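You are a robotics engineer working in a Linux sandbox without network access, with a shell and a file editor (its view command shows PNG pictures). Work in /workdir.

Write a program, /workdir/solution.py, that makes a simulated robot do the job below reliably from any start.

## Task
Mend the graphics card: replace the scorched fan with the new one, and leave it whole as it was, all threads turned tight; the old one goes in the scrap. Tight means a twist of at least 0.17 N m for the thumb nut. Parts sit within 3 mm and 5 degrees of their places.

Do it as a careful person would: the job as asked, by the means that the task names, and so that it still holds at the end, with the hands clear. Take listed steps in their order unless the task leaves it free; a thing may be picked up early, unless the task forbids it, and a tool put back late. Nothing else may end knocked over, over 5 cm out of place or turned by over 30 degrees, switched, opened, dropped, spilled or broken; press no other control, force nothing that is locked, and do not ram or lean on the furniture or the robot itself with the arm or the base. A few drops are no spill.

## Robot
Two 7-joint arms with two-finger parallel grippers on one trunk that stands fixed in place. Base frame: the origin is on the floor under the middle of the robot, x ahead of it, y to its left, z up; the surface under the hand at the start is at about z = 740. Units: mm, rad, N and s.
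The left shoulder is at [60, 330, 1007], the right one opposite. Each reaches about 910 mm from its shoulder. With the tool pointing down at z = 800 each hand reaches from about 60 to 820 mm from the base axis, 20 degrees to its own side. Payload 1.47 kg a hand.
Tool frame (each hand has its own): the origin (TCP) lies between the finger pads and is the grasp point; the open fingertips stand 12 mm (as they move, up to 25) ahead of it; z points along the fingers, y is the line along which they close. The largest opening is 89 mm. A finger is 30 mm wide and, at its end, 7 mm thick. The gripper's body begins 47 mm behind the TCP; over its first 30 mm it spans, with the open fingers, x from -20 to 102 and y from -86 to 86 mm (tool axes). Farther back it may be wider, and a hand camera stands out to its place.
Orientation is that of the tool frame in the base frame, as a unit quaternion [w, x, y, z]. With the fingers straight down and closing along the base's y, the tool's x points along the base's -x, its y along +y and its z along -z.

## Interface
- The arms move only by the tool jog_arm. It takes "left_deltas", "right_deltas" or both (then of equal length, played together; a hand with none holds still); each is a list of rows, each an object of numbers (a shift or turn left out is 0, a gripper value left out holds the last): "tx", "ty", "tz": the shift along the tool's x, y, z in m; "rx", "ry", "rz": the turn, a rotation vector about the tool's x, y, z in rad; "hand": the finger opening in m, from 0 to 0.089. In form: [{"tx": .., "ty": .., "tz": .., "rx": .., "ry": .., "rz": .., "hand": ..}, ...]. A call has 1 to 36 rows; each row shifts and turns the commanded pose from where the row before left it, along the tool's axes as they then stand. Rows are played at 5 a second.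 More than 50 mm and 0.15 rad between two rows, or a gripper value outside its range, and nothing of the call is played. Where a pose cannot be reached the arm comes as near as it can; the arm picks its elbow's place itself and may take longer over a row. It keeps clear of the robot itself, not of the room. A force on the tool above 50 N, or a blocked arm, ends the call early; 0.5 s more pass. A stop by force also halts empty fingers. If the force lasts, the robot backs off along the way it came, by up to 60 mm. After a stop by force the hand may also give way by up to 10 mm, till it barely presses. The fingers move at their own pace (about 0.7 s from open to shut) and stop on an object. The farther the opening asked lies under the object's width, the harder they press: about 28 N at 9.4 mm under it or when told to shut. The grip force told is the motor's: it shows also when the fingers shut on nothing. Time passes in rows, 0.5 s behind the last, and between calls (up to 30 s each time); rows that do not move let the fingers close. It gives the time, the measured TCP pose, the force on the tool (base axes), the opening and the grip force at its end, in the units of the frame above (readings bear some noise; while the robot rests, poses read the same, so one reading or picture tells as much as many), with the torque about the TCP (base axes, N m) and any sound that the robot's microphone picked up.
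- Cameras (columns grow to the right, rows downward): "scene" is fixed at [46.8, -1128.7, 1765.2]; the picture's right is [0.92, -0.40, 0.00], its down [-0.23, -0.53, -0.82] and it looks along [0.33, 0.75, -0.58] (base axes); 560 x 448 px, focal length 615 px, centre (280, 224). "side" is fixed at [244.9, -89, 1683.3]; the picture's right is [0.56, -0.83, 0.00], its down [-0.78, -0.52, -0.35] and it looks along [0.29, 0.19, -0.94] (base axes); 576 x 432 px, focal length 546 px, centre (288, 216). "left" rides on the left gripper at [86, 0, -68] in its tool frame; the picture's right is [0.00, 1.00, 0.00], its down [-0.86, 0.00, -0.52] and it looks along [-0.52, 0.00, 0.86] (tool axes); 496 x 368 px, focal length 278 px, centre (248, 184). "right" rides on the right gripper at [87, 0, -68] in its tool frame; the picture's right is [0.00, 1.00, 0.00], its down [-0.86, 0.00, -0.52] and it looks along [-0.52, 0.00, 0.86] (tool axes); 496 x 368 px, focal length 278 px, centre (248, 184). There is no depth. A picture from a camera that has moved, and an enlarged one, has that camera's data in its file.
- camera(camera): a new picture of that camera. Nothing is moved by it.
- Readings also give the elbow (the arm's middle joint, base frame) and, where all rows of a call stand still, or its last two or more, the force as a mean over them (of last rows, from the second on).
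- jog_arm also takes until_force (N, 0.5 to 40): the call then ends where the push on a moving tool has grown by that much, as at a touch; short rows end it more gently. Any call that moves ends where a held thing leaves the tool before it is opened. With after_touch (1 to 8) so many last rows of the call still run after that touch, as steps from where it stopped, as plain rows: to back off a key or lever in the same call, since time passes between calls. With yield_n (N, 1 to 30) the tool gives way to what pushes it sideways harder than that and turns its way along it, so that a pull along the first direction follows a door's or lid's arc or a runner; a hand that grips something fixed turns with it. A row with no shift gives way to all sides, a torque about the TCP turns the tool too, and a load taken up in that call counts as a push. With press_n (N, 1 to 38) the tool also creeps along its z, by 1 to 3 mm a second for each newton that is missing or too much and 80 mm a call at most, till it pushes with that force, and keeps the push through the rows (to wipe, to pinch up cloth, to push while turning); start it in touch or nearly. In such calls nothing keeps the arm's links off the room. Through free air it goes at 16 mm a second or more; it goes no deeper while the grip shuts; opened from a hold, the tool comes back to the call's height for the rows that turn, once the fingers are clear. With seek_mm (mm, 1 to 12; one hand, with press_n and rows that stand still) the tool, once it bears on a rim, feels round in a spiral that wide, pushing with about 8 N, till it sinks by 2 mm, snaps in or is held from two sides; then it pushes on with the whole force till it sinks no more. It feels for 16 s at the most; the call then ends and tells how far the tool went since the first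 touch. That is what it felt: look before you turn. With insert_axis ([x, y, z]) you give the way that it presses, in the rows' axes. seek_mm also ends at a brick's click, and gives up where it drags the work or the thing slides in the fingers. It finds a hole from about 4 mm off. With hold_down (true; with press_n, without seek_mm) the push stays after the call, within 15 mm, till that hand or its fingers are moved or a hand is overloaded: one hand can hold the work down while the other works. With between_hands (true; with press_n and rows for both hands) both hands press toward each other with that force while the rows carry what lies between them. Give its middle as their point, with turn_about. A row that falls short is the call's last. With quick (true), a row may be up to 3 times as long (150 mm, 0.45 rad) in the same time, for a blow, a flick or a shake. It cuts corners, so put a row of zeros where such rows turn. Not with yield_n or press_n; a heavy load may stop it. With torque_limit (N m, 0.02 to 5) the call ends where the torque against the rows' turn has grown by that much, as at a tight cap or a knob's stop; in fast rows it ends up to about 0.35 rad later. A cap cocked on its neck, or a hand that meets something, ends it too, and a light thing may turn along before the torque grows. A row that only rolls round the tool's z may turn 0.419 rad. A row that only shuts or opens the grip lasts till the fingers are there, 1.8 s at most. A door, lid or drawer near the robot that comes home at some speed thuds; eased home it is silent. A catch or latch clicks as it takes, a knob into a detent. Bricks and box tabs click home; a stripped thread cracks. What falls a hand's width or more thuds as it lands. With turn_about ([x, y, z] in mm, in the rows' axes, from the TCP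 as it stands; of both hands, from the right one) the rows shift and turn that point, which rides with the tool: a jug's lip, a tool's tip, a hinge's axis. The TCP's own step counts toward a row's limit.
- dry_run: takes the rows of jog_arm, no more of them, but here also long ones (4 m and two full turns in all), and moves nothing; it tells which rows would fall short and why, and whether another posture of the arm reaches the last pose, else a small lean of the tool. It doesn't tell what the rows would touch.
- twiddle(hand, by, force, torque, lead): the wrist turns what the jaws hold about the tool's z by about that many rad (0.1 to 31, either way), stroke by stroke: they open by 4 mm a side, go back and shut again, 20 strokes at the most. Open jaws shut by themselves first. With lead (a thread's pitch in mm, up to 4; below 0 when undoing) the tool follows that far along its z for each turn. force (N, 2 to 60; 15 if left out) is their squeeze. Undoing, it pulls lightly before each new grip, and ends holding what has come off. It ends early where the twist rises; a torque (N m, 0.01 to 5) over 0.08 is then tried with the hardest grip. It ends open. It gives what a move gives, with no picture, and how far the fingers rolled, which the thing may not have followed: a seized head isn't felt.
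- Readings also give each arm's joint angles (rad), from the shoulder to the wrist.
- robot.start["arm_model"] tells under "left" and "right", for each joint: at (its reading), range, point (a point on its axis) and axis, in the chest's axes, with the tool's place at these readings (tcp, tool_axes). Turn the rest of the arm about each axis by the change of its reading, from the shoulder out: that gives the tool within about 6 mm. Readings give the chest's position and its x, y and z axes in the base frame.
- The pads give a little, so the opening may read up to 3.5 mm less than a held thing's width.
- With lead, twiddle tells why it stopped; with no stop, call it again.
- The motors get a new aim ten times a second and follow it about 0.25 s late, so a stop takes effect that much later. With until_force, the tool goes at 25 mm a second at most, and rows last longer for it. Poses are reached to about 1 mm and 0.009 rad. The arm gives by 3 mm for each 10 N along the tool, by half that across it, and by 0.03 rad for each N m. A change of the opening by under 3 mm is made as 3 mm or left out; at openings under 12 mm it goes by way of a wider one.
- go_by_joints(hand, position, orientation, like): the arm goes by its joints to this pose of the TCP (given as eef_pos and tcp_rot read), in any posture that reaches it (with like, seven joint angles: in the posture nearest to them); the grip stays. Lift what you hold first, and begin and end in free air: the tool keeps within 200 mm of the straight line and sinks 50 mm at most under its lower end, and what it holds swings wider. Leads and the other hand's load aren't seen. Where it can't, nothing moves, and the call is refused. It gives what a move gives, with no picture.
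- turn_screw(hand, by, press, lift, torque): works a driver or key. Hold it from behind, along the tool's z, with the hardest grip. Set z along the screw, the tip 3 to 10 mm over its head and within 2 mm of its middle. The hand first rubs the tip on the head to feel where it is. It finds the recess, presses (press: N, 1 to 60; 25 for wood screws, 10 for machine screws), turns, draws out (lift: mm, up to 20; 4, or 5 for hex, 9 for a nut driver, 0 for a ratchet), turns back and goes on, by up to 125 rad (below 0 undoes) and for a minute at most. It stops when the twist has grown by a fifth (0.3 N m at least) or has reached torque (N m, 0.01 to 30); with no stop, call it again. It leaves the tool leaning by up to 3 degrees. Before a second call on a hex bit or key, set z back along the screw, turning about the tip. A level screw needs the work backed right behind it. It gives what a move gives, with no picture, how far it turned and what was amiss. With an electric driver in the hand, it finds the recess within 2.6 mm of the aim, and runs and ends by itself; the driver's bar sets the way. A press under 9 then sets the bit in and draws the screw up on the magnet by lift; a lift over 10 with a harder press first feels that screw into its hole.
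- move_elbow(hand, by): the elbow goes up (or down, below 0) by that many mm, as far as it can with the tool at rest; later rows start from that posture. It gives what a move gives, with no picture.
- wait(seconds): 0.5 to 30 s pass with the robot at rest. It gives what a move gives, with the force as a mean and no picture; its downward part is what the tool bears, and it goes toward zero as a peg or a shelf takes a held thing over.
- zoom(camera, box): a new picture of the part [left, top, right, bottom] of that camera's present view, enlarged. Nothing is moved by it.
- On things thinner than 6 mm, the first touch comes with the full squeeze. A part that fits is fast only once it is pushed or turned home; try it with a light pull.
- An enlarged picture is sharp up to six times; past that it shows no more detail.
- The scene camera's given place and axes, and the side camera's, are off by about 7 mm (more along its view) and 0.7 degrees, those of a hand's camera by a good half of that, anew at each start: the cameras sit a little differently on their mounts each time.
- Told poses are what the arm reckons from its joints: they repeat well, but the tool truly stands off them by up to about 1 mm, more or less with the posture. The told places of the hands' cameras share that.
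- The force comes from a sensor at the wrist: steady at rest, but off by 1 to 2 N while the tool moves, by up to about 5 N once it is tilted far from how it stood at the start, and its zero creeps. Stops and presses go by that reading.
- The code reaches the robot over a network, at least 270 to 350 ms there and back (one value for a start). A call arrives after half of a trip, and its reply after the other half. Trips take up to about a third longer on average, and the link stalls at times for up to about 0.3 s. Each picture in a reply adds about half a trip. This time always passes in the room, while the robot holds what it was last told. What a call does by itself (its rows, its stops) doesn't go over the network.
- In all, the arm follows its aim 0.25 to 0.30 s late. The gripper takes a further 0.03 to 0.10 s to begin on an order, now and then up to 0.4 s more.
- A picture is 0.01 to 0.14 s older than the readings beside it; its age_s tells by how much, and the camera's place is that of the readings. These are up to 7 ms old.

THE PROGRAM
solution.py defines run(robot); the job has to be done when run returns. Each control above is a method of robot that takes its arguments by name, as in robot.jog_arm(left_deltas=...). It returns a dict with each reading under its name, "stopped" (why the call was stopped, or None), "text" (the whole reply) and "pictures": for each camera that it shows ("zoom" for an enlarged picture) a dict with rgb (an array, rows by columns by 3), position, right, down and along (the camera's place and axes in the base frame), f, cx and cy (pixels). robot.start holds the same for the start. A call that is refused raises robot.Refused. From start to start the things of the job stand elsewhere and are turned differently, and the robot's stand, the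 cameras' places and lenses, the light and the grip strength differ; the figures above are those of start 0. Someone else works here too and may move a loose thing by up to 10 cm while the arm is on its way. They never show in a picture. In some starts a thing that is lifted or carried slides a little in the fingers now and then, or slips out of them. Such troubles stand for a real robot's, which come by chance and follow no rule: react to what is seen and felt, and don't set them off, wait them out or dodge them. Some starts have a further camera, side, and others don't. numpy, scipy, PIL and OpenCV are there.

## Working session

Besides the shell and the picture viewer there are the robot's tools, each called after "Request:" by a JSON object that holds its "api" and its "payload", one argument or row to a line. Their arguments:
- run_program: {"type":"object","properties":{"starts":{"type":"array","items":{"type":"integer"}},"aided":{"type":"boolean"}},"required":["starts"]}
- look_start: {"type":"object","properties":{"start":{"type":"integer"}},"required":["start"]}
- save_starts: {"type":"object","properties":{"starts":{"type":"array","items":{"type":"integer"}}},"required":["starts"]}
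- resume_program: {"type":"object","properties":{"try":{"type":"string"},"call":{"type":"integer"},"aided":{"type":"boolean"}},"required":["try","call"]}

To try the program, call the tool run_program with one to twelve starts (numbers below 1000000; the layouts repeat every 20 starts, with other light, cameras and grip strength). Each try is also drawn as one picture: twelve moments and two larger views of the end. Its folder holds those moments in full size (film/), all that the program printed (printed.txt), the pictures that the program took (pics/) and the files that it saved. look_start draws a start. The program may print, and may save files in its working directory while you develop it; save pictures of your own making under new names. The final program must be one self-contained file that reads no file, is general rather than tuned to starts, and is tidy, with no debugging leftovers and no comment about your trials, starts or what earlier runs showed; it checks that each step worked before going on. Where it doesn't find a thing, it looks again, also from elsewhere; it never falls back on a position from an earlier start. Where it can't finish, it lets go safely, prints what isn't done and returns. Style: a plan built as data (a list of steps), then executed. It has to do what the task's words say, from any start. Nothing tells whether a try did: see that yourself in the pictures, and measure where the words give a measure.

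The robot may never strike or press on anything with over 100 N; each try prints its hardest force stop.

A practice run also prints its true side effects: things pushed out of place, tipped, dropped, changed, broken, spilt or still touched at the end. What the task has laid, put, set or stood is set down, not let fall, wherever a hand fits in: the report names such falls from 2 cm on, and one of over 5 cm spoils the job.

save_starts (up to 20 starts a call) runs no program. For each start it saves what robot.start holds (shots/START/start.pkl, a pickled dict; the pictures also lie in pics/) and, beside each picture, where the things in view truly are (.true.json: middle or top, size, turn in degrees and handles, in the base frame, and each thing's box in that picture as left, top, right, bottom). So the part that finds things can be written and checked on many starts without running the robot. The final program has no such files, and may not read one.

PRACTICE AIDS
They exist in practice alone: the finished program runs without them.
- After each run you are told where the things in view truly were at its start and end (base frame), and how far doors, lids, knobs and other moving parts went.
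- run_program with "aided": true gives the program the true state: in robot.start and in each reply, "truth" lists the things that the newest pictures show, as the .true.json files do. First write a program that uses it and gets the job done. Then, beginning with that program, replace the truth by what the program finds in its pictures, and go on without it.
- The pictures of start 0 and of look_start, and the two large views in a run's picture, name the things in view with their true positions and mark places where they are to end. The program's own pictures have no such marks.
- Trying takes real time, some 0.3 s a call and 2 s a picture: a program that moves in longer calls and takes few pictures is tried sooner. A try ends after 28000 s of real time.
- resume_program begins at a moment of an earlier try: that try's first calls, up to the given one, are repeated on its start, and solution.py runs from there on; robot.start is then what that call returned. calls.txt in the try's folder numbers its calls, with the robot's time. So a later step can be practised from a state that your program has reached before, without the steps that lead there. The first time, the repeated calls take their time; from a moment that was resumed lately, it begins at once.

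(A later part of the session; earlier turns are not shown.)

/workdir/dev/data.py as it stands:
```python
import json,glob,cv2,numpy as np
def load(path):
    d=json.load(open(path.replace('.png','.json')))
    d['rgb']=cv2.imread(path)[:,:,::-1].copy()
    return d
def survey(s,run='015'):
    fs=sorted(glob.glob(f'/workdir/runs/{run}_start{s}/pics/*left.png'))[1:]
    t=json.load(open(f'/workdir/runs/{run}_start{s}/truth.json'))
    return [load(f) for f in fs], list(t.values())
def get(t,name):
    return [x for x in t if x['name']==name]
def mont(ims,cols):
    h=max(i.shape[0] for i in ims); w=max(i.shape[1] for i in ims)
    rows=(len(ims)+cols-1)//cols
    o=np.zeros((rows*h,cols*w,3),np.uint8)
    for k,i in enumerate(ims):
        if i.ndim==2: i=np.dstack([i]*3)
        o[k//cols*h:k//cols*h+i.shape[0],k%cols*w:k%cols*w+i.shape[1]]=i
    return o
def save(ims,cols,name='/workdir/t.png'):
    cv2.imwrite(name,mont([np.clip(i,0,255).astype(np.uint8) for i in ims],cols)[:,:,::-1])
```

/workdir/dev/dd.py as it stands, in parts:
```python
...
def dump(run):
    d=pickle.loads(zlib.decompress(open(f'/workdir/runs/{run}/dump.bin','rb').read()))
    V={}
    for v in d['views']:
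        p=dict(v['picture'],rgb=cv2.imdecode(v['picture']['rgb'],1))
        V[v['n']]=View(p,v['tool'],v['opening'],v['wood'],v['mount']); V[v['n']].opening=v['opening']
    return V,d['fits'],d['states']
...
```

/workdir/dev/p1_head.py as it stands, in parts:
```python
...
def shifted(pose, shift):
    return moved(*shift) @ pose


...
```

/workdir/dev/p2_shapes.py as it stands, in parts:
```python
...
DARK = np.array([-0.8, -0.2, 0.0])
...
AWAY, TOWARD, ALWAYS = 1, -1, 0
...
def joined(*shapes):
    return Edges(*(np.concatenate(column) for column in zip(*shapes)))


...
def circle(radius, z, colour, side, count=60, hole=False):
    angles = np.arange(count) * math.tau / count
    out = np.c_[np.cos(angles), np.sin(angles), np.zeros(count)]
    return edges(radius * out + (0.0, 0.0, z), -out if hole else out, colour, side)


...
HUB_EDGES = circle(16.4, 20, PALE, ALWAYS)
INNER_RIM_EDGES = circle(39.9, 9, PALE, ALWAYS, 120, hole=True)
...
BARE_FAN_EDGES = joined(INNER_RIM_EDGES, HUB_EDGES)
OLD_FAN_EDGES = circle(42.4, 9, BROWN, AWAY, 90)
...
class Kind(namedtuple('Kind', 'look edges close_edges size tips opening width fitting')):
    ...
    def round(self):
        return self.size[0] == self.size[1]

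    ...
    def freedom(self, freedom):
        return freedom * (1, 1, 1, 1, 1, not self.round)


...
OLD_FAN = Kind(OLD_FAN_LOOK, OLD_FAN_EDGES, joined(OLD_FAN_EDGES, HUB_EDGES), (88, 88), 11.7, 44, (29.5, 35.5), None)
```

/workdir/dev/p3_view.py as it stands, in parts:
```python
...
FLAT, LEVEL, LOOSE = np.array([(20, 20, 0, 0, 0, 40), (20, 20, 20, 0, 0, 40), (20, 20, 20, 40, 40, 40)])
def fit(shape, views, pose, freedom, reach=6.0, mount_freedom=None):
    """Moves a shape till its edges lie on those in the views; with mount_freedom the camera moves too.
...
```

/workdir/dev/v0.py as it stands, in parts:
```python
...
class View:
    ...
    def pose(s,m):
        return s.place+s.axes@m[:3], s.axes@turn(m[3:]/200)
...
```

View /workdir/t.png

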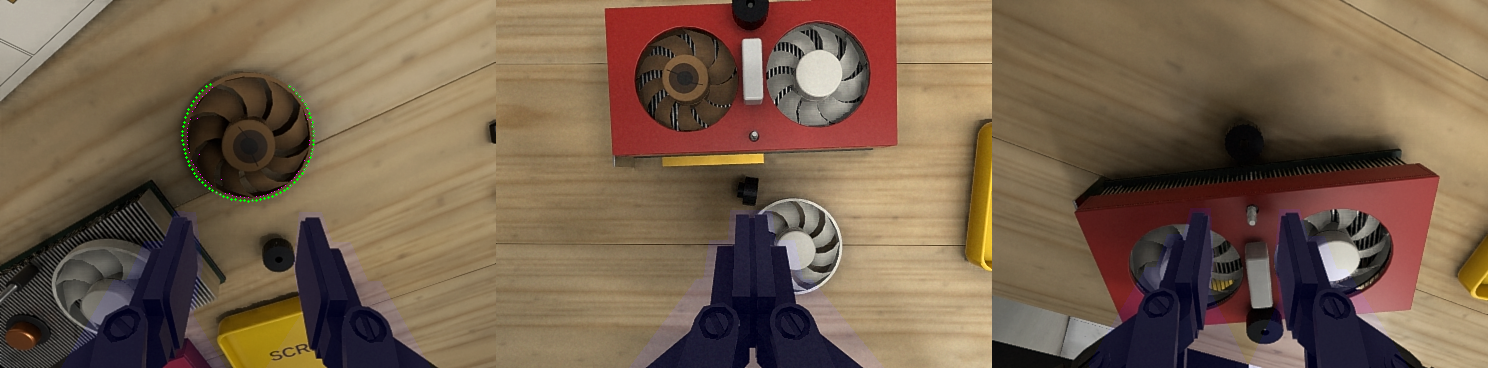

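```bash
cd /workdir/dev; python3 - <<'EOF'
from dd import *
for run,true in (('047_start122',(688,-60)),('047_start126',(441,380))):
    V,F,S=dump(run); fs=[f for f in F if len(f['n'])==1 and len(f['shape'][0])==90 and f['reach']==10][:2]
    for f in fs:
        v=V[f['n'][0]]
        for name,sh in dict(old=OLD_FAN_EDGES,inner=INNER_RIM_EDGES,hub=HUB_EDGES,bare=BARE_FAN_EDGES,dark=circle(39.9,9,DARK,ALWAYS,120),both=joined(circle(39.9,9,DARK,ALWAYS,120),circle(16.4,20,-DARK,ALWAYS))).items():
            print(run[-3:],name,[ (np.round(r.pose[:2,3]-true,1).tolist(),round(r.support,2)) for r in (fit(sh,[v],shifted(f['guess'],d),OLD_FAN.freedom(FLAT),10) for d in ((0,0,0),(5,-4,0)))])
        break
EOF
```

```text
122 old [([3.1, -1.4], np.float64(0.41)), ([3.1, -1.4], np.float64(0.39))]
122 inner [([0.5, -0.1], np.float64(0.91)), ([0.5, -0.1], np.float64(0.91))]
122 hub [([0.6, -0.2], np.float64(0.93)), ([0.6, -0.2], np.float64(0.93))]
122 bare [([0.6, -0.2], np.float64(0.92)), ([0.6, -0.2], np.float64(0.92))]
122 dark [([0.5, -0.1], np.float64(0.94)), ([0.5, -0.1], np.float64(0.94))]
122 both [([0.6, -0.2], np.float64(0.94)), ([0.6, -0.2], np.float64(0.94))]
126 old [([1.0, 3.4], np.float64(0.39)), ([1.3, 3.2], np.float64(0.36))]
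126 inner [([-0.1, 0.5], np.float64(0.94)), ([-0.1, 0.5], np.float64(0.94))]
126 hub [([0.1, 0.5], np.float64(0.98)), ([0.1, 0.5], np.float64(0.98))]
126 bare [([-0.0, 0.5], np.float64(0.96)), ([-0.0, 0.5], np.float64(0.96))]
126 dark [([-0.1, 0.5], np.float64(0.96)), ([-0.1, 0.5], np.float64(0.96))]
126 both [([-0.0, 0.5], np.float64(0.96)), ([-0.0, 0.5], np.float64(0.96))]
```

```bash
cd /workdir/dev && wc -l p*.py build.py gym*.py dbg.py && cat p1_head.py p2_shapes.py
```

```text
   75 p1_head.py
  140 p2_shapes.py
  140 p3_view.py
  163 p4_map.py
  156 p5_arm.py
  833 p6_job.py
   50 p7_plan.py
   37 build.py
   36 gym.py
   44 gym2.py
   73 dbg.py
 1747 total
"""Mends the graphics card: the scorched fan goes in the scrap, the new one takes its place.

The left arm does the work and sees with its hand camera. Lengths are in mm, angles in rad,
and poses are 4 x 4 matrices in the base frame. A part's origin is the middle of its underside.
"""
import itertools
import math
from collections import namedtuple

import cv2
import numpy as np
from scipy.optimize import differential_evolution, least_squares
from scipy.spatial.transform import Rotation


class Setback(Exception):
    """A step did not work; another attempt may."""


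# ---------------------------------------------------------------- poses

def moved(x=0.0, y=0.0, z=0.0, turn=(0.0, 0.0, 0.0)):
    pose = np.eye(4)
    pose[:3, :3] = Rotation.from_rotvec(turn).as_matrix()
    pose[:3, 3] = x, y, z
    return pose


def level(x, y, z, yaw=0.0):
    return moved(x, y, z, (0.0, 0.0, yaw))


def shifted(pose, shift):
    return moved(*shift) @ pose


def raised(pose, by):
    return shifted(pose, (0.0, 0.0, by))


def apply(pose, points):
    return np.asarray(points, float) @ pose[:3, :3].T + pose[:3, 3]


def between(a, b):
    """The shift and the rotation vector from pose a to pose b, in a's axes."""
    step = np.linalg.inv(a) @ b
    return step[:3, 3], Rotation.from_matrix(step[:3, :3]).as_rotvec()


def apart(a, b):
    return float(np.linalg.norm(a[:2, 3] - b[:2, 3]))


def yaw_of(pose):
    return math.atan2(pose[1, 0], pose[0, 0])


def tilt_of(pose):
    return math.acos(np.clip(pose[2, 2], -1.0, 1.0))


def upright(pose):
    return level(*pose[:3, 3], yaw_of(pose))


def wrapped(angle, period=math.tau):
    return (angle + period / 2) % period - period / 2


def pointing(x, y, z, heading=0.0, pitch=0.0):
    """A tool pose with the fingers down and the camera toward heading; pitch tips the fingers that way."""
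    return level(x, y, z, heading) @ moved(turn=(math.pi, 0.0, 0.0)) @ moved(turn=(0.0, pitch, 0.0))


# ---------------------------------------------------------------- what the parts look like

# Weights on a picture whose colours are scaled so that bare wood is neutral.
RED = np.array([0.9, -1.3, 0.4])
PALE = np.array([0.0, 0.2, 0.6])
GREY = np.array([-0.8, 0.0, 0.9])
DARK = np.array([-0.8, -0.2, 0.0])
BLACK = np.array([-1.5, -1.5, -1.0])
YELLOW = np.array([0.4, 0.4, -1.0])
STEEL = np.array([-0.5, 1.3, 0.0])
BROWN = np.array([2.0, -2.5, 0.0])

# An edge point is seen where its face is turned AWAY from the camera, TOWARD it, or ALWAYS.
AWAY, TOWARD, ALWAYS = 1, -1, 0
Edges = namedtuple('Edges', 'points normals colours sides')


def edges(points, normals, colour, side):
    """Edge points with outward normals; the colour is stronger inside than outside."""
    return Edges(points, normals, np.tile(colour, (len(points), 1)), np.full(len(points), side))


def joined(*shapes):
    return Edges(*(np.concatenate(column) for column in zip(*shapes)))


def placed(shape, pose):
    return shape._replace(points=apply(pose, shape.points), normals=shape.normals @ pose[:3, :3].T)


def circle(radius, z, colour, side, count=60, hole=False):
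    angles = np.arange(count) * math.tau / count
    out = np.c_[np.cos(angles), np.sin(angles), np.zeros(count)]
    return edges(radius * out + (0.0, 0.0, z), -out if hole else out, colour, side)


def rings(radius, *heights):
    return np.vstack([circle(radius, z, DARK, ALWAYS, 16).points for z in heights])


def opposite_lines(length, offset, z, colour, side, yaw=0.0):
    along = np.arange(-length / 2, length / 2 + 1, 5.0)
    points = np.c_[along, np.full(len(along), offset), np.full(len(along), z)]
    line = edges(points, np.tile([0.0, 1.0, 0.0], (len(along), 1)), colour, side)
    return joined(placed(line, level(0, 0, 0, yaw)), placed(line, level(0, 0, 0, yaw + math.pi)))


def upright_sides(radius, low, high, colour):
    """The outline of an upright rod, as it is seen from along x."""
    line = edges(np.array([(0.0, radius, z) for z in np.linspace(low, high, 20)]),
                 np.tile([0.0, 1.0, 0.0], (20, 1)), colour, ALWAYS)
    return joined(line, placed(line, level(0, 0, 0, math.pi)))


def disc(radius, middle=0.0):
    return lambda u, v: np.hypot(u - middle, v) < radius


def oblong(length, width):
    return lambda u, v: (abs(u) < length / 2) & (abs(v) < width / 2)


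def without(region, *others):
    return lambda u, v: region(u, v) & ~np.any([other(u, v) for other in others], axis=0)


FAN_AT, STUD_AT = 47.0, 42.0        # from the card's middle, along it and across it
FAN_SEAT, SHROUD_SEAT, NUT_SEAT, THREAD_TOP = 28.0, 26.0, 46.0, 50.6
CARD_TOP, TRAY_FLOOR = 62.0, 4.0
NUT_MIDDLE = (0.0, 0.0, 10.85)
NUT_RESTS = (0.0, 0.82, math.pi / 2, math.pi)       # the tilts at which a nut can lie on a flat surface

SHROUD_EDGES = joined(opposite_lines(195, 51.8, 19.45, RED, AWAY),
                      opposite_lines(95, 102.8, 19.45, RED, AWAY, math.pi / 2),
                      *(placed(circle(36.85, 19.45, RED, AWAY, hole=True), moved(x)) for x in (-FAN_AT, FAN_AT)))
NUT_EDGES = circle(12.05, 16, DARK, AWAY)
CLOSE_NUT_EDGES = joined(circle(12.15, 16, DARK, AWAY), circle(2.9, 16, BLACK, ALWAYS, 40),
                         circle(12.2, 5.5, DARK, TOWARD, 120))
HUB_EDGES = circle(16.4, 20, PALE, ALWAYS)
INNER_RIM_EDGES = circle(39.9, 9, PALE, ALWAYS, 120, hole=True)
FAN_EDGES = joined(INNER_RIM_EDGES, circle(42.4, 9, GREY, ALWAYS, 90))
BARE_FAN_EDGES = joined(INNER_RIM_EDGES, HUB_EDGES)
OLD_FAN_EDGES = circle(42.4, 9, BROWN, AWAY, 90)
STUB_EDGES = circle(11.4, 35.15 - FAN_SEAT, RED, AWAY, 120)
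STUD_EDGES = joined(upright_sides(2.6, 5, 11, STEEL), circle(2.6, 12, STEEL, AWAY, 90))


class Look(namedtuple('Look', 'height symmetry regions')):
    """A part from above: each region (surface, weight, outline) shows that surface, or, under weight 0, does not."""

    def shares(self):
        total = sum(abs(weight) for _, weight, _ in self.regions)
        return [(surface, weight / total, outline) for surface, weight, outline in self.regions]


SHROUD_LOOK = Look(20, math.pi, [
    ('red', 3, without(oblong(200, 98), disc(40, -FAN_AT), disc(40, FAN_AT), oblong(28, 110))),
    ('red', -1, disc(30, -FAN_AT)), ('red', -1, disc(30, FAN_AT)),
    ('red', -1, without(oblong(246, 144), oblong(222, 120)))])
BARE_CARD_LOOK = Look(26, math.pi, [
    ('wood', -1, oblong(194, 92)), ('grey', 1, oblong(194, 92)),
    ('grey', -1, without(oblong(240, 140), oblong(216, 116)))])
TRAY_LOOK = Look(16, math.pi / 2, [
    ('yellow', 1, without(oblong(122, 122), disc(52))), ('yellow', -1, without(oblong(150, 150), oblong(130, 130)))])
NEW_FAN_LOOK = Look(20, 0, [
    ('smooth grey', 1, disc(12)), ('smooth grey', -1, without(disc(19), disc(15))),
    ('grey', 1, disc(38)), ('smooth grey', -1, without(disc(56), disc(47)))])
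OLD_FAN_LOOK = Look(10, 0, [('brown', 1, disc(41)), ('brown', -1, without(disc(54), disc(45)))])
SCRAPPED_FAN_LOOK = Look(10, 0, [('brown', 1, disc(40)), ('yellow', -1, disc(40)), ('yellow', 1, without(disc(52), disc(44)))])
NUT_LOOK = Look(14, 0, [('black', 1, disc(11)), ('black', -1, without(disc(24), disc(17)))])


# How a part goes on the card: it is looked at from `up` and `back` of its place, where `pin` shows. It comes
# to `rest` so far above its seat, or stands `depth` higher on the pin's top; tries lie `spacing` apart.
Fitting = namedtuple('Fitting', 'up back pin rest depth spacing pace')


class Kind(namedtuple('Kind', 'look edges close_edges size tips opening width fitting')):
    """size: the table it takes up; tips: how far above its underside it is held; width: what the grip then reads."""

    @property
    def round(self):
        return self.size[0] == self.size[1]

    def footprint(self, margin=0.0):
        length, width = np.array(self.size) + 2 * margin
        return disc(length / 2) if self.round else oblong(length, width)

    def freedom(self, freedom):
        return freedom * (1, 1, 1, 1, 1, not self.round)


NUT = Kind(NUT_LOOK, NUT_EDGES, CLOSE_NUT_EDGES, (50, 50), 4.0, 32, (11, 29),
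           Fitting(28, 38, STUD_EDGES, THREAD_TOP - NUT_SEAT, 8.3, 0.8, 0.6))
SHROUD = Kind(SHROUD_LOOK, SHROUD_EDGES, SHROUD_EDGES, (208, 106), 22.5, 32, (9.5, 15),
              Fitting(50, 50, None, 0.0, 16.5, 1.4, 1.0))
NEW_FAN = Kind(NEW_FAN_LOOK, FAN_EDGES, joined(FAN_EDGES, HUB_EDGES), (88, 88), 11.7, 44, (29.5, 35.5),
               Fitting(42, 48, STUB_EDGES, 0.0, 9.0, 0.9, 0.8))
OLD_FAN = Kind(OLD_FAN_LOOK, OLD_FAN_EDGES, joined(OLD_FAN_EDGES, HUB_EDGES), (88, 88), 11.7, 44, (29.5, 35.5), None)
```

```bash
cd /workdir/dev && cat p3_view.py
```

```text
# ---------------------------------------------------------------- pictures

MOUNT_SCALE = 200.0     # turns in a fit are counted as mm at this distance


def correction(values):
    return moved(*values[:3], turn=values[3:] / MOUNT_SCALE)


def box_corners(xs, ys, zs):
    return np.array([(x, y, z) for x in xs for y in ys for z in zs], float)


def wood_colour(rgb):
    """The commonest warm tint in a picture of the table, with its brightness."""
    smooth = cv2.GaussianBlur(rgb, (0, 0), 1.5).reshape(-1, 3) + 1.0
    red, blue = np.log(smooth[:, 0] / smooth[:, 1]), np.log(smooth[:, 2] / smooth[:, 1])
    warm = (red > 0.02) & (red < 0.45) & (blue < -0.12) & (blue > -0.7) & (smooth[:, 1] > 30)
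    if warm.mean() < 0.05:
        raise Setback('the table is not in view')
    return np.median(smooth[warm, 1]) * np.exp([np.median(red[warm]), 0.0, np.median(blue[warm])])


class View:
    """A picture from the hand camera, in colours relative to the wood."""

    def __init__(self, picture, tool, opening, wood, mount):
        self.rgb = np.asarray(picture['rgb'], np.float32) / wood.astype(np.float32)
        self.told = np.eye(4)
        self.told[:3] = np.array([picture[key] for key in ('right', 'down', 'along', 'position')]).T
        self.f = picture['f']
        self.centre = np.array([picture['cx'], picture['cy']]) - 0.5
        self.tool, self.mount = tool, mount
        self.clear = np.ones(self.rgb.shape[:2], np.uint8)
        self.hide_fingers(opening / 2, 0.7 if mount.any() else 7.0)

    def camera(self, mount=None):
        return self.told @ correction(self.mount if mount is None else mount)

    def project(self, points, mount=None):
        camera = self.camera(mount)
        seen = (points - camera[:3, 3]) @ camera[:3, :3]
        return self.centre + self.f * seen[..., :2] / np.maximum(seen[..., 2:], 1.0)

    def hide(self, points):
        """Marks what lies behind the hull of these points as not seen."""
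        outline = cv2.convexHull(np.round(self.project(points)).astype(np.int32))
        cv2.fillConvexPoly(self.clear, outline, 0)

    def hide_fingers(self, half, margin):
        inner, edge = half - margin, 15 + margin
        solids = (box_corners((-edge, edge), (inner, half + 7.5 + margin), (-20, 24.5 + margin)),
                  box_corners((-edge, edge), (inner, half + 14 + margin), (-25, 7 + margin)),
                  np.vstack([box_corners((-edge, edge + 5), (inner, half + 15 + margin), (margin - 14,)),
                             box_corners((-edge, edge + 5), (0, 0.5 * half + 28 + margin), (-42,))]))
        for solid in solids:
            for side in (1, -1):
                self.hide(apply(self.tool, solid * (1, side, 1)))

    def sample(self, image, pixels, how=cv2.INTER_LINEAR):
        pixels = pixels.astype(np.float32)
        return cv2.remap(image, pixels[..., 0], pixels[..., 1], how)

    def search(self, shape, reach, mount=None):
        """Looks across each edge point, up to reach mm, for the step in colour that it should make.

        Gives which points could be seen, which showed a step, the pixels of the steps, and
        the normals there, scaled to turn pixels into mm.
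        """
        camera = self.camera(mount)
        rays = shape.points - camera[:3, 3]
        scale = self.f / np.maximum(rays @ camera[:3, 2], 1.0)
        facing = (shape.normals * rays).sum(1) / np.linalg.norm(rays, axis=1)
        pixels = self.project(shape.points, mount)
        normals = self.project(shape.points + 0.1 * shape.normals, mount) - pixels
        normals /= np.linalg.norm(normals, axis=1, keepdims=True) + 1e-9
        pace = max(0.5, float(np.median(scale)) / 8)
        count = math.ceil(reach * min(float(np.median(scale)), 20.0) / pace) + 3
        steps = pace * np.arange(-count, count + 1)
        across = pixels[:, None] + steps[None, :, None] * normals[:, None]
        along = 2 * pace * normals[:, None, ::-1] * (1, -1)
        strip = sum(self.sample(self.rgb, across + k * along, cv2.INTER_CUBIC) for k in (-1, 0, 1)) / 3
        profile = (strip * shape.colours[:, None]).sum(2)
        slope = (profile[:, :-4] + profile[:, 1:-3] - profile[:, 3:-1] - profile[:, 4:]) / 2
        best = np.clip(slope.argmax(1), 1, slope.shape[1] - 2)
        before, peak, after = (slope[np.arange(len(best)), best + k] for k in (-1, 0, 1))
        bend = np.minimum(before - 2 * peak + after, -1e-6)
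        offsets = steps[best + 2] + pace * np.clip((before - after) / (2 * bend), -1, 1)
        seen = (shape.sides == ALWAYS) | (facing * shape.sides > 0.02)
        seen &= self.sample(self.clear, across, cv2.INTER_NEAREST).all(1)
        return seen, seen & (peak > 0.05), pixels + offsets[:, None] * normals, normals / scale[:, None]


Fit = namedtuple('Fit', 'pose support count mount')

# How far a fit may shift and turn a pose: in its plane, also up and down, or in every way.
FLAT, LEVEL, LOOSE = np.array([(20, 20, 0, 0, 0, 40), (20, 20, 20, 0, 0, 40), (20, 20, 20, 40, 40, 40)])


def fit(shape, views, pose, freedom, reach=6.0, mount_freedom=None):
    """Moves a shape till its edges lie on those in the views; with mount_freedom the camera moves too.

    Support is the least share, among the views, of visible edge points that found their edge.
    """
    calibrating = mount_freedom is not None
    spread = np.r_[freedom, mount_freedom if calibrating else ()]
    free = spread > 0

    def unpack(values):
        changes = np.zeros(len(spread))
        changes[free] = values
        change = correction(changes[:6])
        result = pose.copy()
        result[:3, :3] = change[:3, :3] @ pose[:3, :3]
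        result[:3, 3] += change[:3, 3]
        return result, changes[6:] if calibrating else None

    def misses(values, found):
        current, mount = unpack(values)
        points = apply(current, shape.points)
        return [((view.project(points[hit], mount) - pixels[hit]) * normals[hit]).sum(1)
                for view, (_, hit, pixels, normals) in zip(views, found)]

    values = np.zeros(free.sum())
    for span in [reach / 2 ** k for k in range(4) if reach / 2 ** k > 1.5] + [1.5, 1.2]:
        current, mount = unpack(values)
        found = [view.search(placed(shape, current), span, mount) for view in views]
        values = least_squares(lambda v: np.concatenate(misses(v, found) + [0.3 * v / spread[free]]), values,
                               loss='cauchy', f_scale=span / 6, max_nfev=25).x
    current, mount = unpack(values)
    found = [view.search(placed(shape, current), 2.5, mount) for view in views]
    good = [int((abs(miss) < 0.7).sum()) for miss in misses(values, found)]
    support = min(count / max(1, seen.sum()) for count, (seen, *_) in zip(good, found))
    return Fit(current, support, sum(good), mount)


def best_fit(shape, views, guesses, freedom, reach):
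    return max((fit(shape, views, guess, freedom, reach) for guess in guesses), key=lambda found: found.count)
```

```bash
cd /workdir/dev && cat p4_map.py
```

```text
# ---------------------------------------------------------------- the table from above

CELL = 2.0
GRID = np.dstack(np.meshgrid(np.arange(200.0, 1000.0, CELL), np.arange(-380.0, 700.0, CELL), indexing='ij'))


def surfaces(view):
    """For each surface, a picture that is 1 where it shows, -1 where it does not and 0 where the view is barred."""
    smooth = cv2.GaussianBlur(view.rgb, (0, 0), 1.0) + 0.03
    light = smooth[..., 1]
    red, blue = np.log(smooth[..., 0] / light), np.log(smooth[..., 2] / light)
    shows = {'wood': (abs(red) < 0.075) & (blue > -0.2) & (blue < 0.12) & (light > 0.25),
             'red': (red > 0.33) & (blue > -0.1),
             'yellow': (blue < -0.4) & (red < 0.33) & (light > 0.45),
             'grey': (blue > 0.12) & (red < 0.05) & (light > 0.3),
             'black': 200 * smooth[..., 0] < cv2.medianBlur(np.uint8(np.minimum(100 * smooth[..., 0], 255)), 61),
             'brown': (red > 0.075) & (red < 0.4) & (blue < 0.1) & (blue > -0.6) & (light < 1.1)}
    sharp, window = cv2.GaussianBlur(view.rgb[..., 1], (0, 0), 0.6) + 0.03, np.ones((5, 5), np.uint8)
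    shows['smooth grey'] = shows['grey'] & (cv2.dilate(sharp, window) < 1.16 * cv2.erode(sharp, window))
    return {name: (2 * where.astype(np.float32) - 1) * view.clear for name, where in shows.items()}


def from_above(views, z):
    """For each surface, a layer per view of the plane at z."""
    layers = {}
    points = np.dstack([GRID, np.full(GRID.shape[:2], z)])
    for view in views:
        pixels = view.project(points)
        for name, shows in surfaces(view).items():
            layers.setdefault(name, []).append(view.sample(shows, pixels))
    return {name: np.array(layer) for name, layer in layers.items()}


def stencil(region, yaw, reach):
    offsets = np.arange(-reach, reach + 1) * CELL
    x, y = np.meshgrid(offsets, offsets, indexing='ij')
    return region(x * math.cos(yaw) + y * math.sin(yaw), y * math.cos(yaw) - x * math.sin(yaw))


def cells_of(region, pose):
    local = (GRID - pose[:2, 3]) @ level(0, 0, 0, yaw_of(pose))[:2, :2]
    return region(local[..., 0], local[..., 1])


def distance_from(pose):
    return np.linalg.norm(GRID - pose[:2, 3], axis=2)


def match(look, views, z, bias=0.0, yaw_near=0.0):
    """The likeliest pose of a part that stands on the plane at z, and its score from -1 to 1."""
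    layers = from_above(views, z + look.height)
    shown = {name: layers[name].sum(0) / np.maximum(1, abs(layers[name]).sum(0)) for name, *_ in look.regions}
    best = (-np.inf, None, None)
    for yaw in np.arange(0, look.symmetry, 0.07) if look.symmetry else [0.0]:
        kernels = {}
        for name, share, region in look.shares():
            inside = stencil(region, yaw, 75).astype(np.float32)
            kernels[name] = kernels.get(name, 0) + share * inside / inside.sum()
        score = sum(cv2.filter2D(shown[name], -1, kernel, borderType=cv2.BORDER_CONSTANT)
                    for name, kernel in kernels.items())
        merit = cv2.GaussianBlur(score, (0, 0), 1.0) + bias
        cell = np.unravel_index(merit.argmax(), merit.shape)
        if merit[cell] > best[0]:
            turn = yaw_near + (wrapped(yaw - yaw_near, look.symmetry) if look.symmetry else 0.0)
            best = merit[cell], level(*GRID[cell], z, turn), float(score[cell])
    return best[1:]


def match_in_space(look, views, guess, table):
    """The likeliest pose near guess of a part that may lie on other things, and its score from -1 to 1."""
    points, pictures = [], []
    for name, share, region in look.shares():
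        inside = CELL * (np.argwhere(stencil(region, 0.0, 75)) - 75)
        chosen = inside[np.random.default_rng(0).choice(len(inside), 120)]
        points.append(np.c_[chosen, np.zeros(120)] @ upright(guess)[:3, :3].T)
        pictures.append([share * cv2.GaussianBlur(surfaces(view)[name], (0, 0), 2.0) for view in views])

    def mismatch(values):
        turns = Rotation.from_rotvec(values[3:].T).as_matrix().transpose(0, 2, 1)
        return -sum(view.sample(picture, view.project(spots @ turns + values[:3].T[:, None])).mean(1)
                    for spots, shown in zip(points, pictures) for view, picture in zip(views, shown)) / len(views)

    x, y = guess[:2, 3]
    shift, tilt, twist = (40, 0.85, 0.4) if look.symmetry else (25, 0.6, 0.001)
    bounds = [(x - shift, x + shift), (y - shift, y + shift), (table + look.height - 5, table + look.height + CARD_TOP),
              (-tilt, tilt), (-tilt, tilt), (-twist, twist)]
    best = differential_evolution(mismatch, bounds, popsize=25, maxiter=100, tol=0.002, seed=0, polish=False,
                                  vectorized=True, updating='deferred')
    return moved(*best.x[:3], turn=best.x[3:]) @ level(0, 0, -look.height, yaw_of(guess)), -best.fun


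def nut_in_space(views, guess, table, floor):
    """The pose of a nut near guess, from its outline and its bore, and how strongly these show."""
    head, boss, bores = rings(12, 5.7, 16), rings(6.7, 0, 5.7), (rings(2.9, 0), rings(2.9, 16))
    patch = np.dstack(np.meshgrid(np.arange(128) / 2, np.arange(128) / 2))
    corners = [view.project(apply(guess, NUT_MIDDLE)) - 32 for view in views]
    darks = []
    for view, corner in zip(views, corners):
        shade = np.log(0.05 + np.maximum(0, view.sample(view.rgb[..., 0], patch + corner, cv2.INTER_CUBIC)))
        fine, coarse, broad = (cv2.GaussianBlur(shade, (0, 0), blur) for blur in (1.5, 3, 16))
        darks.append((coarse - fine + 0.1 * (broad - fine)) * view.sample(view.clear, patch + corner))

    def lying(x, y, z, heading, tilt):
        pose = level(x, y, 0, heading) @ moved(turn=(0, tilt, 0)) @ moved(z=-NUT_MIDDLE[2])
        return raised(pose, z - apply(pose, np.vstack([head, boss]))[:, 2].min())

    def mismatch(values):
        pose, total = lying(*values), 0.0
        for view, corner, dark in zip(views, corners, darks):
            bore = bores[int(pose[:3, 2] @ (view.told[:3, 3] - pose[:3, 3]) > 0)]
            weights = np.zeros(dark.shape, np.uint8)
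            for solid, weight in ((head, 1), (boss, 1), (bore, 3)):
                pixels = np.int32(32 * (view.project(apply(pose, solid)) - corner))
                cv2.fillConvexPoly(weights, cv2.convexHull(pixels), weight, shift=4)
            total -= (dark * weights).sum()
        return total / len(views)

    def best(heights, tilts):
        bounds = [(value - 12, value + 12) for value in guess[:2, 3]] + [heights, (-4, 4), tilts]
        found = differential_evolution(mismatch, bounds, maxiter=60, tol=0.003, seed=0, polish=False)
        LOG('   nut', round(-found.fun), np.round(found.x[:3], 1), np.round(np.degrees(found.x[3:])))
        return lying(*found.x), -found.fun

    resting = max((best((floor, floor), (tilt, tilt)) for tilt in NUT_RESTS), key=lambda found: found[1])
    propped = best((table, table + CARD_TOP), (0, math.pi))
    return propped if propped[1] > 1.12 * resting[1] else resting


def distance_to(cells):
    return cv2.distanceTransform((~cells).astype(np.uint8), cv2.DIST_L2, 5) * CELL


def bare_wood(views, z):
    wood = (from_above(views, z)['wood'].max(0) > 0.3).astype(np.uint8)
    wood = cv2.morphologyEx(wood, cv2.MORPH_OPEN, np.ones((3, 3), np.uint8))
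    wood = cv2.morphologyEx(wood, cv2.MORPH_CLOSE, np.ones((5, 5), np.uint8))
    count, labels, stats, _ = cv2.connectedComponentsWithStats(wood)
    if count < 2:
        raise Setback('the table is not in view')
    return labels == 1 + stats[1:, cv2.CC_STAT_AREA].argmax()


class Room:
    """The tall things round the work: the wall at the table's left edge, and the leaflets that lean away."""
    HAND = np.vstack([box_corners((-20, 20), (-86, 86), (-47,)), box_corners((102,), (-35, 35), (-47,)),
                      rings(55, -290)])
    LEAN = 0.45

    def __init__(self, wood, table):
        self.table = table
        self.front, self.wall = np.percentile(GRID[wood][:, 0], 0.5), np.percentile(GRID[wood][:, 1], 99.7)
        wide = (distance_to(wood) > 75) & (GRID[..., 0] > self.front + 140)
        tall = distance_to(wide) <= 75
        self.gap = distance_to(tall) - distance_to(~tall)
        self.off_table = (self.gap < 6) | (GRID[..., 0] < self.front) | (GRID[..., 1] > self.wall)

    def clearance(self, tool):
        corners = apply(tool, self.HAND)
        cells = np.clip(((corners[:, :2] - GRID[0, 0]) / CELL).astype(int), 0, np.array(self.gap.shape) - 1)
        behind = self.gap[cells[:, 0], cells[:, 1]] + self.LEAN * (corners[:, 2] - self.table)
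        return float(min(behind.min(), self.wall - corners[:, 1].max()))
```

```bash
cd /workdir/dev && cat p5_arm.py p7_plan.py build.py
```

```text
# ---------------------------------------------------------------- the arm

TIP = 24.5      # the fingertips, ahead of the TCP
ROW_KEYS = ('tx', 'ty', 'tz', 'rx', 'ry', 'rz')


def pose_in(reply, hand):
    w, x, y, z = reply[hand + '_tcp_rot']
    return moved(*reply[hand + '_eef_pos'], turn=Rotation.from_quat([x, y, z, w]).as_rotvec())


def blend(a, b, share):
    shift, turn = between(a, b)
    return a @ moved(*(share * shift), turn=share * turn)


def step_of(row):
    values = np.array([row.get(key, 0.0) for key in ROW_KEYS])
    return moved(*(1000 * values[:3]), turn=values[3:])


def rows_between(a, b, pace):
    """Rows for a straight move at pace mm a row. The robot keeps four decimals, so each makes up for the last."""
    shift, turn = between(a, b)
    count = max(1, math.ceil(np.linalg.norm(shift) / pace), math.ceil(np.linalg.norm(turn) / 0.14))
    rows, reached = [], a
    for done in range(count):
        shift, turn = between(reached, blend(a, b, (done + 1) / count))
        rows.append(dict(zip(ROW_KEYS, np.r_[shift / 1000, turn].round(4).tolist())))
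        reached = reached @ step_of(rows[-1])
    return rows


def grip_row(opening):
    return {'hand': opening / 1000}


class Arm:
    """The left arm. `aim` is the pose it was told, from which rows count; `at` is the pose it reads."""
    ELBOW_LEAN = 0.45       # the elbow is kept leaning in, away from the wall
    NEAREST = 215.0         # how near the wrist can come to the shoulder and to the chest
    POSTURES = {1: (1.4, 0.45, -1.0, 2.2, 0.4, 0.8, 0.0), -1: (-1.0, -0.5, 1.0, 2.2, 0.4, 0.8, 0.0)}

    def __init__(self, robot):
        self.robot = robot
        self.model = {key: np.array(value) for key, value in robot.start['arm_model']['left'].items()}
        self.chest = np.array(robot.start['chest position'], float)
        points = self.model['point']
        self.shoulder = points[0] + self.chest
        tool_axis = self.model['tool_axes'][2]
        self.hand_length = float((self.model['tcp'] - points[5]) @ tool_axis)
        self.reach = (np.linalg.norm(points[3] - points[1]) + np.linalg.norm(points[5] - points[3])
                      + np.linalg.norm(np.cross(points[6] - points[5], tool_axis)))
        self.note(robot.start)
        self.aim = self.at

    def note(self, reply):
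        self.reply = reply
        self.at = pose_in(reply, 'left')
        self.width = reply['left_grip_width']
        self.joints = np.array(reply['left_joint angles'])

    def call(self, control, **arguments):
        try:
            reply = getattr(self.robot, control)(**arguments)
        except self.robot.Refused as refusal:
            raise Setback(f'{control} was refused: {refusal}') from refusal
        if 'left_eef_pos' in reply:
            self.note(reply)
        return reply

    def spare_reach(self, tool):
        wrist = apply(tool, (0, 0, -self.hand_length))
        stretch = np.linalg.norm(wrist - self.shoulder)
        return float(min(self.reach - stretch, stretch - self.NEAREST, wrist[0] - self.chest[0] - self.NEAREST))

    def forward(self, joints):
        """The tool's pose and the elbow's axis at these joint angles."""
        chain, axes = moved(*self.chest), []
        for point, axis, change in zip(self.model['point'], self.model['axis'], joints - self.model['at']):
            axes.append(chain[:3, :3] @ axis)
            joint = moved(turn=axis * change)
            joint[:3, 3] = point - joint[:3, :3] @ point
            chain = chain @ joint
        tool = moved(*self.model['tcp'])
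        tool[:3, :3] = self.model['tool_axes'].T
        return chain @ tool, axes[3]

    def solve(self, goal, branch):
        seed = np.array(self.POSTURES[branch])
        low, high = self.model['range'].T + [[0.05], [-0.05]]
        low[1], high[1] = (0.1, high[1]) if branch > 0 else (low[1], -0.1)

        def misses(joints):
            tool, elbow_axis = self.forward(joints)
            shift, turn = between(goal, tool)
            return np.r_[shift, 200 * turn, 20 * (elbow_axis[2] - self.ELBOW_LEAN), 0.1 * (joints - seed)]

        return least_squares(misses, seed, bounds=(low, high), max_nfev=60).x

    def fly(self, goal, floor=None, branch=1):
        """Goes by the joints, in shorter hops where the TCP would sink under floor; failing that, straight."""
        joints = self.solve(goal, branch)
        if floor is not None and apart(self.aim, goal) > 40 and any(
                self.forward(self.joints + share * (joints - self.joints))[0][2, 3] < floor for share in (0.3, 0.5, 0.7)):
            self.fly(blend(self.aim, goal, 0.5), floor)
            self.fly(goal, floor)
            return
        x, y, z, w = Rotation.from_matrix(goal[:3, :3]).as_quat().tolist()
        try:
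            reply = self.call('go_by_joints', hand='left', position=goal[:3, 3].tolist(),
                              orientation=[w, x, y, z], like=joints.tolist())
        except Setback:
            LOG('REFUSED', np.round(goal[:3, 3]), np.round(np.degrees([yaw_of(goal), math.pi - tilt_of(goal)])), np.round(self.joints, 2), np.round(joints, 2))
            self.glide(goal)
            return
        self.aim = self.at if reply['stopped'] else goal
        if reply['stopped']:
            raise Setback(f"the arm was stopped: {reply['stopped']}")

    def play(self, rows, **options):
        """Plays rows; tells whether they were stopped."""
        for first in range(0, len(rows), 36):
            batch = rows[first:first + 36]
            stopped = self.call('jog_arm', left_deltas=batch, **options)['stopped']
            for row in batch:
                self.aim = self.aim @ step_of(row)
            give = 6 + 0.5 * np.linalg.norm(self.reply['left_wrist_force'])
            if stopped or np.linalg.norm(self.aim[:3, 3] - self.at[:3, 3]) > give:
                self.aim = self.at
                return True
        return False

    def glide(self, goal, pace=25.0):
        if self.play(rows_between(self.aim, goal, pace)):
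            raise Setback(f"the arm did not get there: {self.reply['stopped']}")

    def feel(self, goal, pace, force=2.5):
        """Moves toward goal till it touches something; tells whether it did."""
        start = self.aim
        touched = self.play(rows_between(start, goal, pace), until_force=force)
        if touched:
            way = goal[:3, 3] - start[:3, 3]
            self.aim = blend(start, goal, float((self.at[:3, 3] - start[:3, 3]) @ way / (way @ way)))
        return touched

    def set_opening(self, opening):
        self.play([grip_row(opening), {}])

    def twist(self):
        return self.reply['left_ft_torque'][2]

    def lift_force(self):
        return self.reply.get('left_mean force', self.reply['left_wrist_force'])[2]


# ---------------------------------------------------------------- the plan

Step = namedtuple('Step', 'what action arguments', defaults=((),))
PLAN = [
    Step('move the idle arm out of the way', Job.get_ready),
    Step('look over the table', Job.map_room),
    Step('bring the card within reach', Job.draw_card_nearer),
    Step('find where the hand camera sits', Job.calibrate),
    Step('map the table', Job.map_room),
    Step('find the new fan', Job.find_lost_parts),
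    Step('take off the near thumb nut', Job.take_off_nut, ('near nut',)),
    Step('take off the far thumb nut', Job.take_off_nut, ('far nut',)),
    Step('take off the shroud', Job.take_off_shroud),
    Step('put the scorched fan in the scrap', Job.scrap_old_fan),
    Step('fit the new fan', Job.fit_part, ('new fan',)),
    Step('put the shroud back', Job.fit_part, ('shroud',)),
    Step('screw the near thumb nut tight', Job.refit_nut, ('near nut',)),
    Step('screw the far thumb nut tight', Job.refit_nut, ('far nut',)),
    Step('see that the scorched fan still lies in the scrap', Job.scrap_old_fan),
    Step('take the hand away', Job.withdraw),
]
ATTEMPTS = 6


def carry_out(job, step):
    """Tries a step till it works; tells whether it did."""
    for attempt in range(ATTEMPTS):
        try:
            if attempt:
                job.recover()
            step.action(job, *step.arguments)
            return True
        except Setback as setback:
            LOG('SETBACK', setback)
            print(f'While trying to {step.what}: {setback}.')
    return False


def run(robot):
    job = Job(robot)
    for index, step in enumerate(PLAN):
        LOG('STEP', step.what)
        if not carry_out(job, step):
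            try:
                job.give_up()
            except Setback as setback:
                print(f'While letting go: {setback}.')
            print('Not done: ' + '; '.join(left.what for left in PLAN[index:]) + '.')
            return
    print('Done: the new fan is in, both nuts are tight and the scorched fan is in the scrap.')
import sys,re,zlib,pickle,base64
parts=['p1_head.py','p2_shapes.py','p3_view.py','p4_map.py','p5_arm.py','p6_job.py','p7_plan.py']
def source(): return ''.join(open('/workdir/dev/'+f).read() for f in parts)
if __name__=='__main__':
    s=source()
    if sys.argv[1:2]==['final']:
        s=''.join(l for l in s.splitlines(True) if not l.strip().startswith('LOG('))
    else:
        s+=open('/workdir/dev/dbg.py').read()
        if sys.argv[1:2]==['gym']:
            s+=f"SEED = {sys.argv[2]}\nWEIGHT = {sys.argv[3] if len(sys.argv)>3 else '{}'}\n"+open('/workdir/dev/gym.py').read()
        elif sys.argv[1:2]==['gym2']:
            s+=f"SEED = {sys.argv[2]}\nPART = {sys.argv[3]!r}\nCOUNT = {sys.argv[4]}\n"+open('/workdir/dev/gym2.py').read()
        elif len(sys.argv)>2:   # resume: run folder, call number
            st=pickle.loads(zlib.decompress(open(f'/workdir/runs/{sys.argv[1]}/dump.bin','rb').read()))['states']
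            n=int(sys.argv[2]); i,blob=st[n]
            s+=f'''
import zlib, base64
_D = pickle.loads(zlib.decompress(base64.b64decode({base64.b64encode(zlib.compress(blob))!r})))
_STATE['n'] = {n}
del PLAN[:{i}]
{"del PLAN[%s:]"%sys.argv[3] if len(sys.argv)>3 else ""}
def _jres(self, robot):
    _jlog(self, robot)
    for k, v in _D.items():
        if k == 'parts':
            for n, p in v.items(): self.parts[n].__dict__.update(p)
        elif k == 'room':
            self.room = v and Room.__new__(Room)
            if v: self.room.__dict__.update(v)
        elif k == 'aim': self.arm.aim = v
        else: setattr(self, k, v)
Job.__init__ = _jres
'''
    open('/workdir/solution.py','w').write(s)
    compile(s,'solution.py','exec')
    print('built',len(s.splitlines()),'lines')
```

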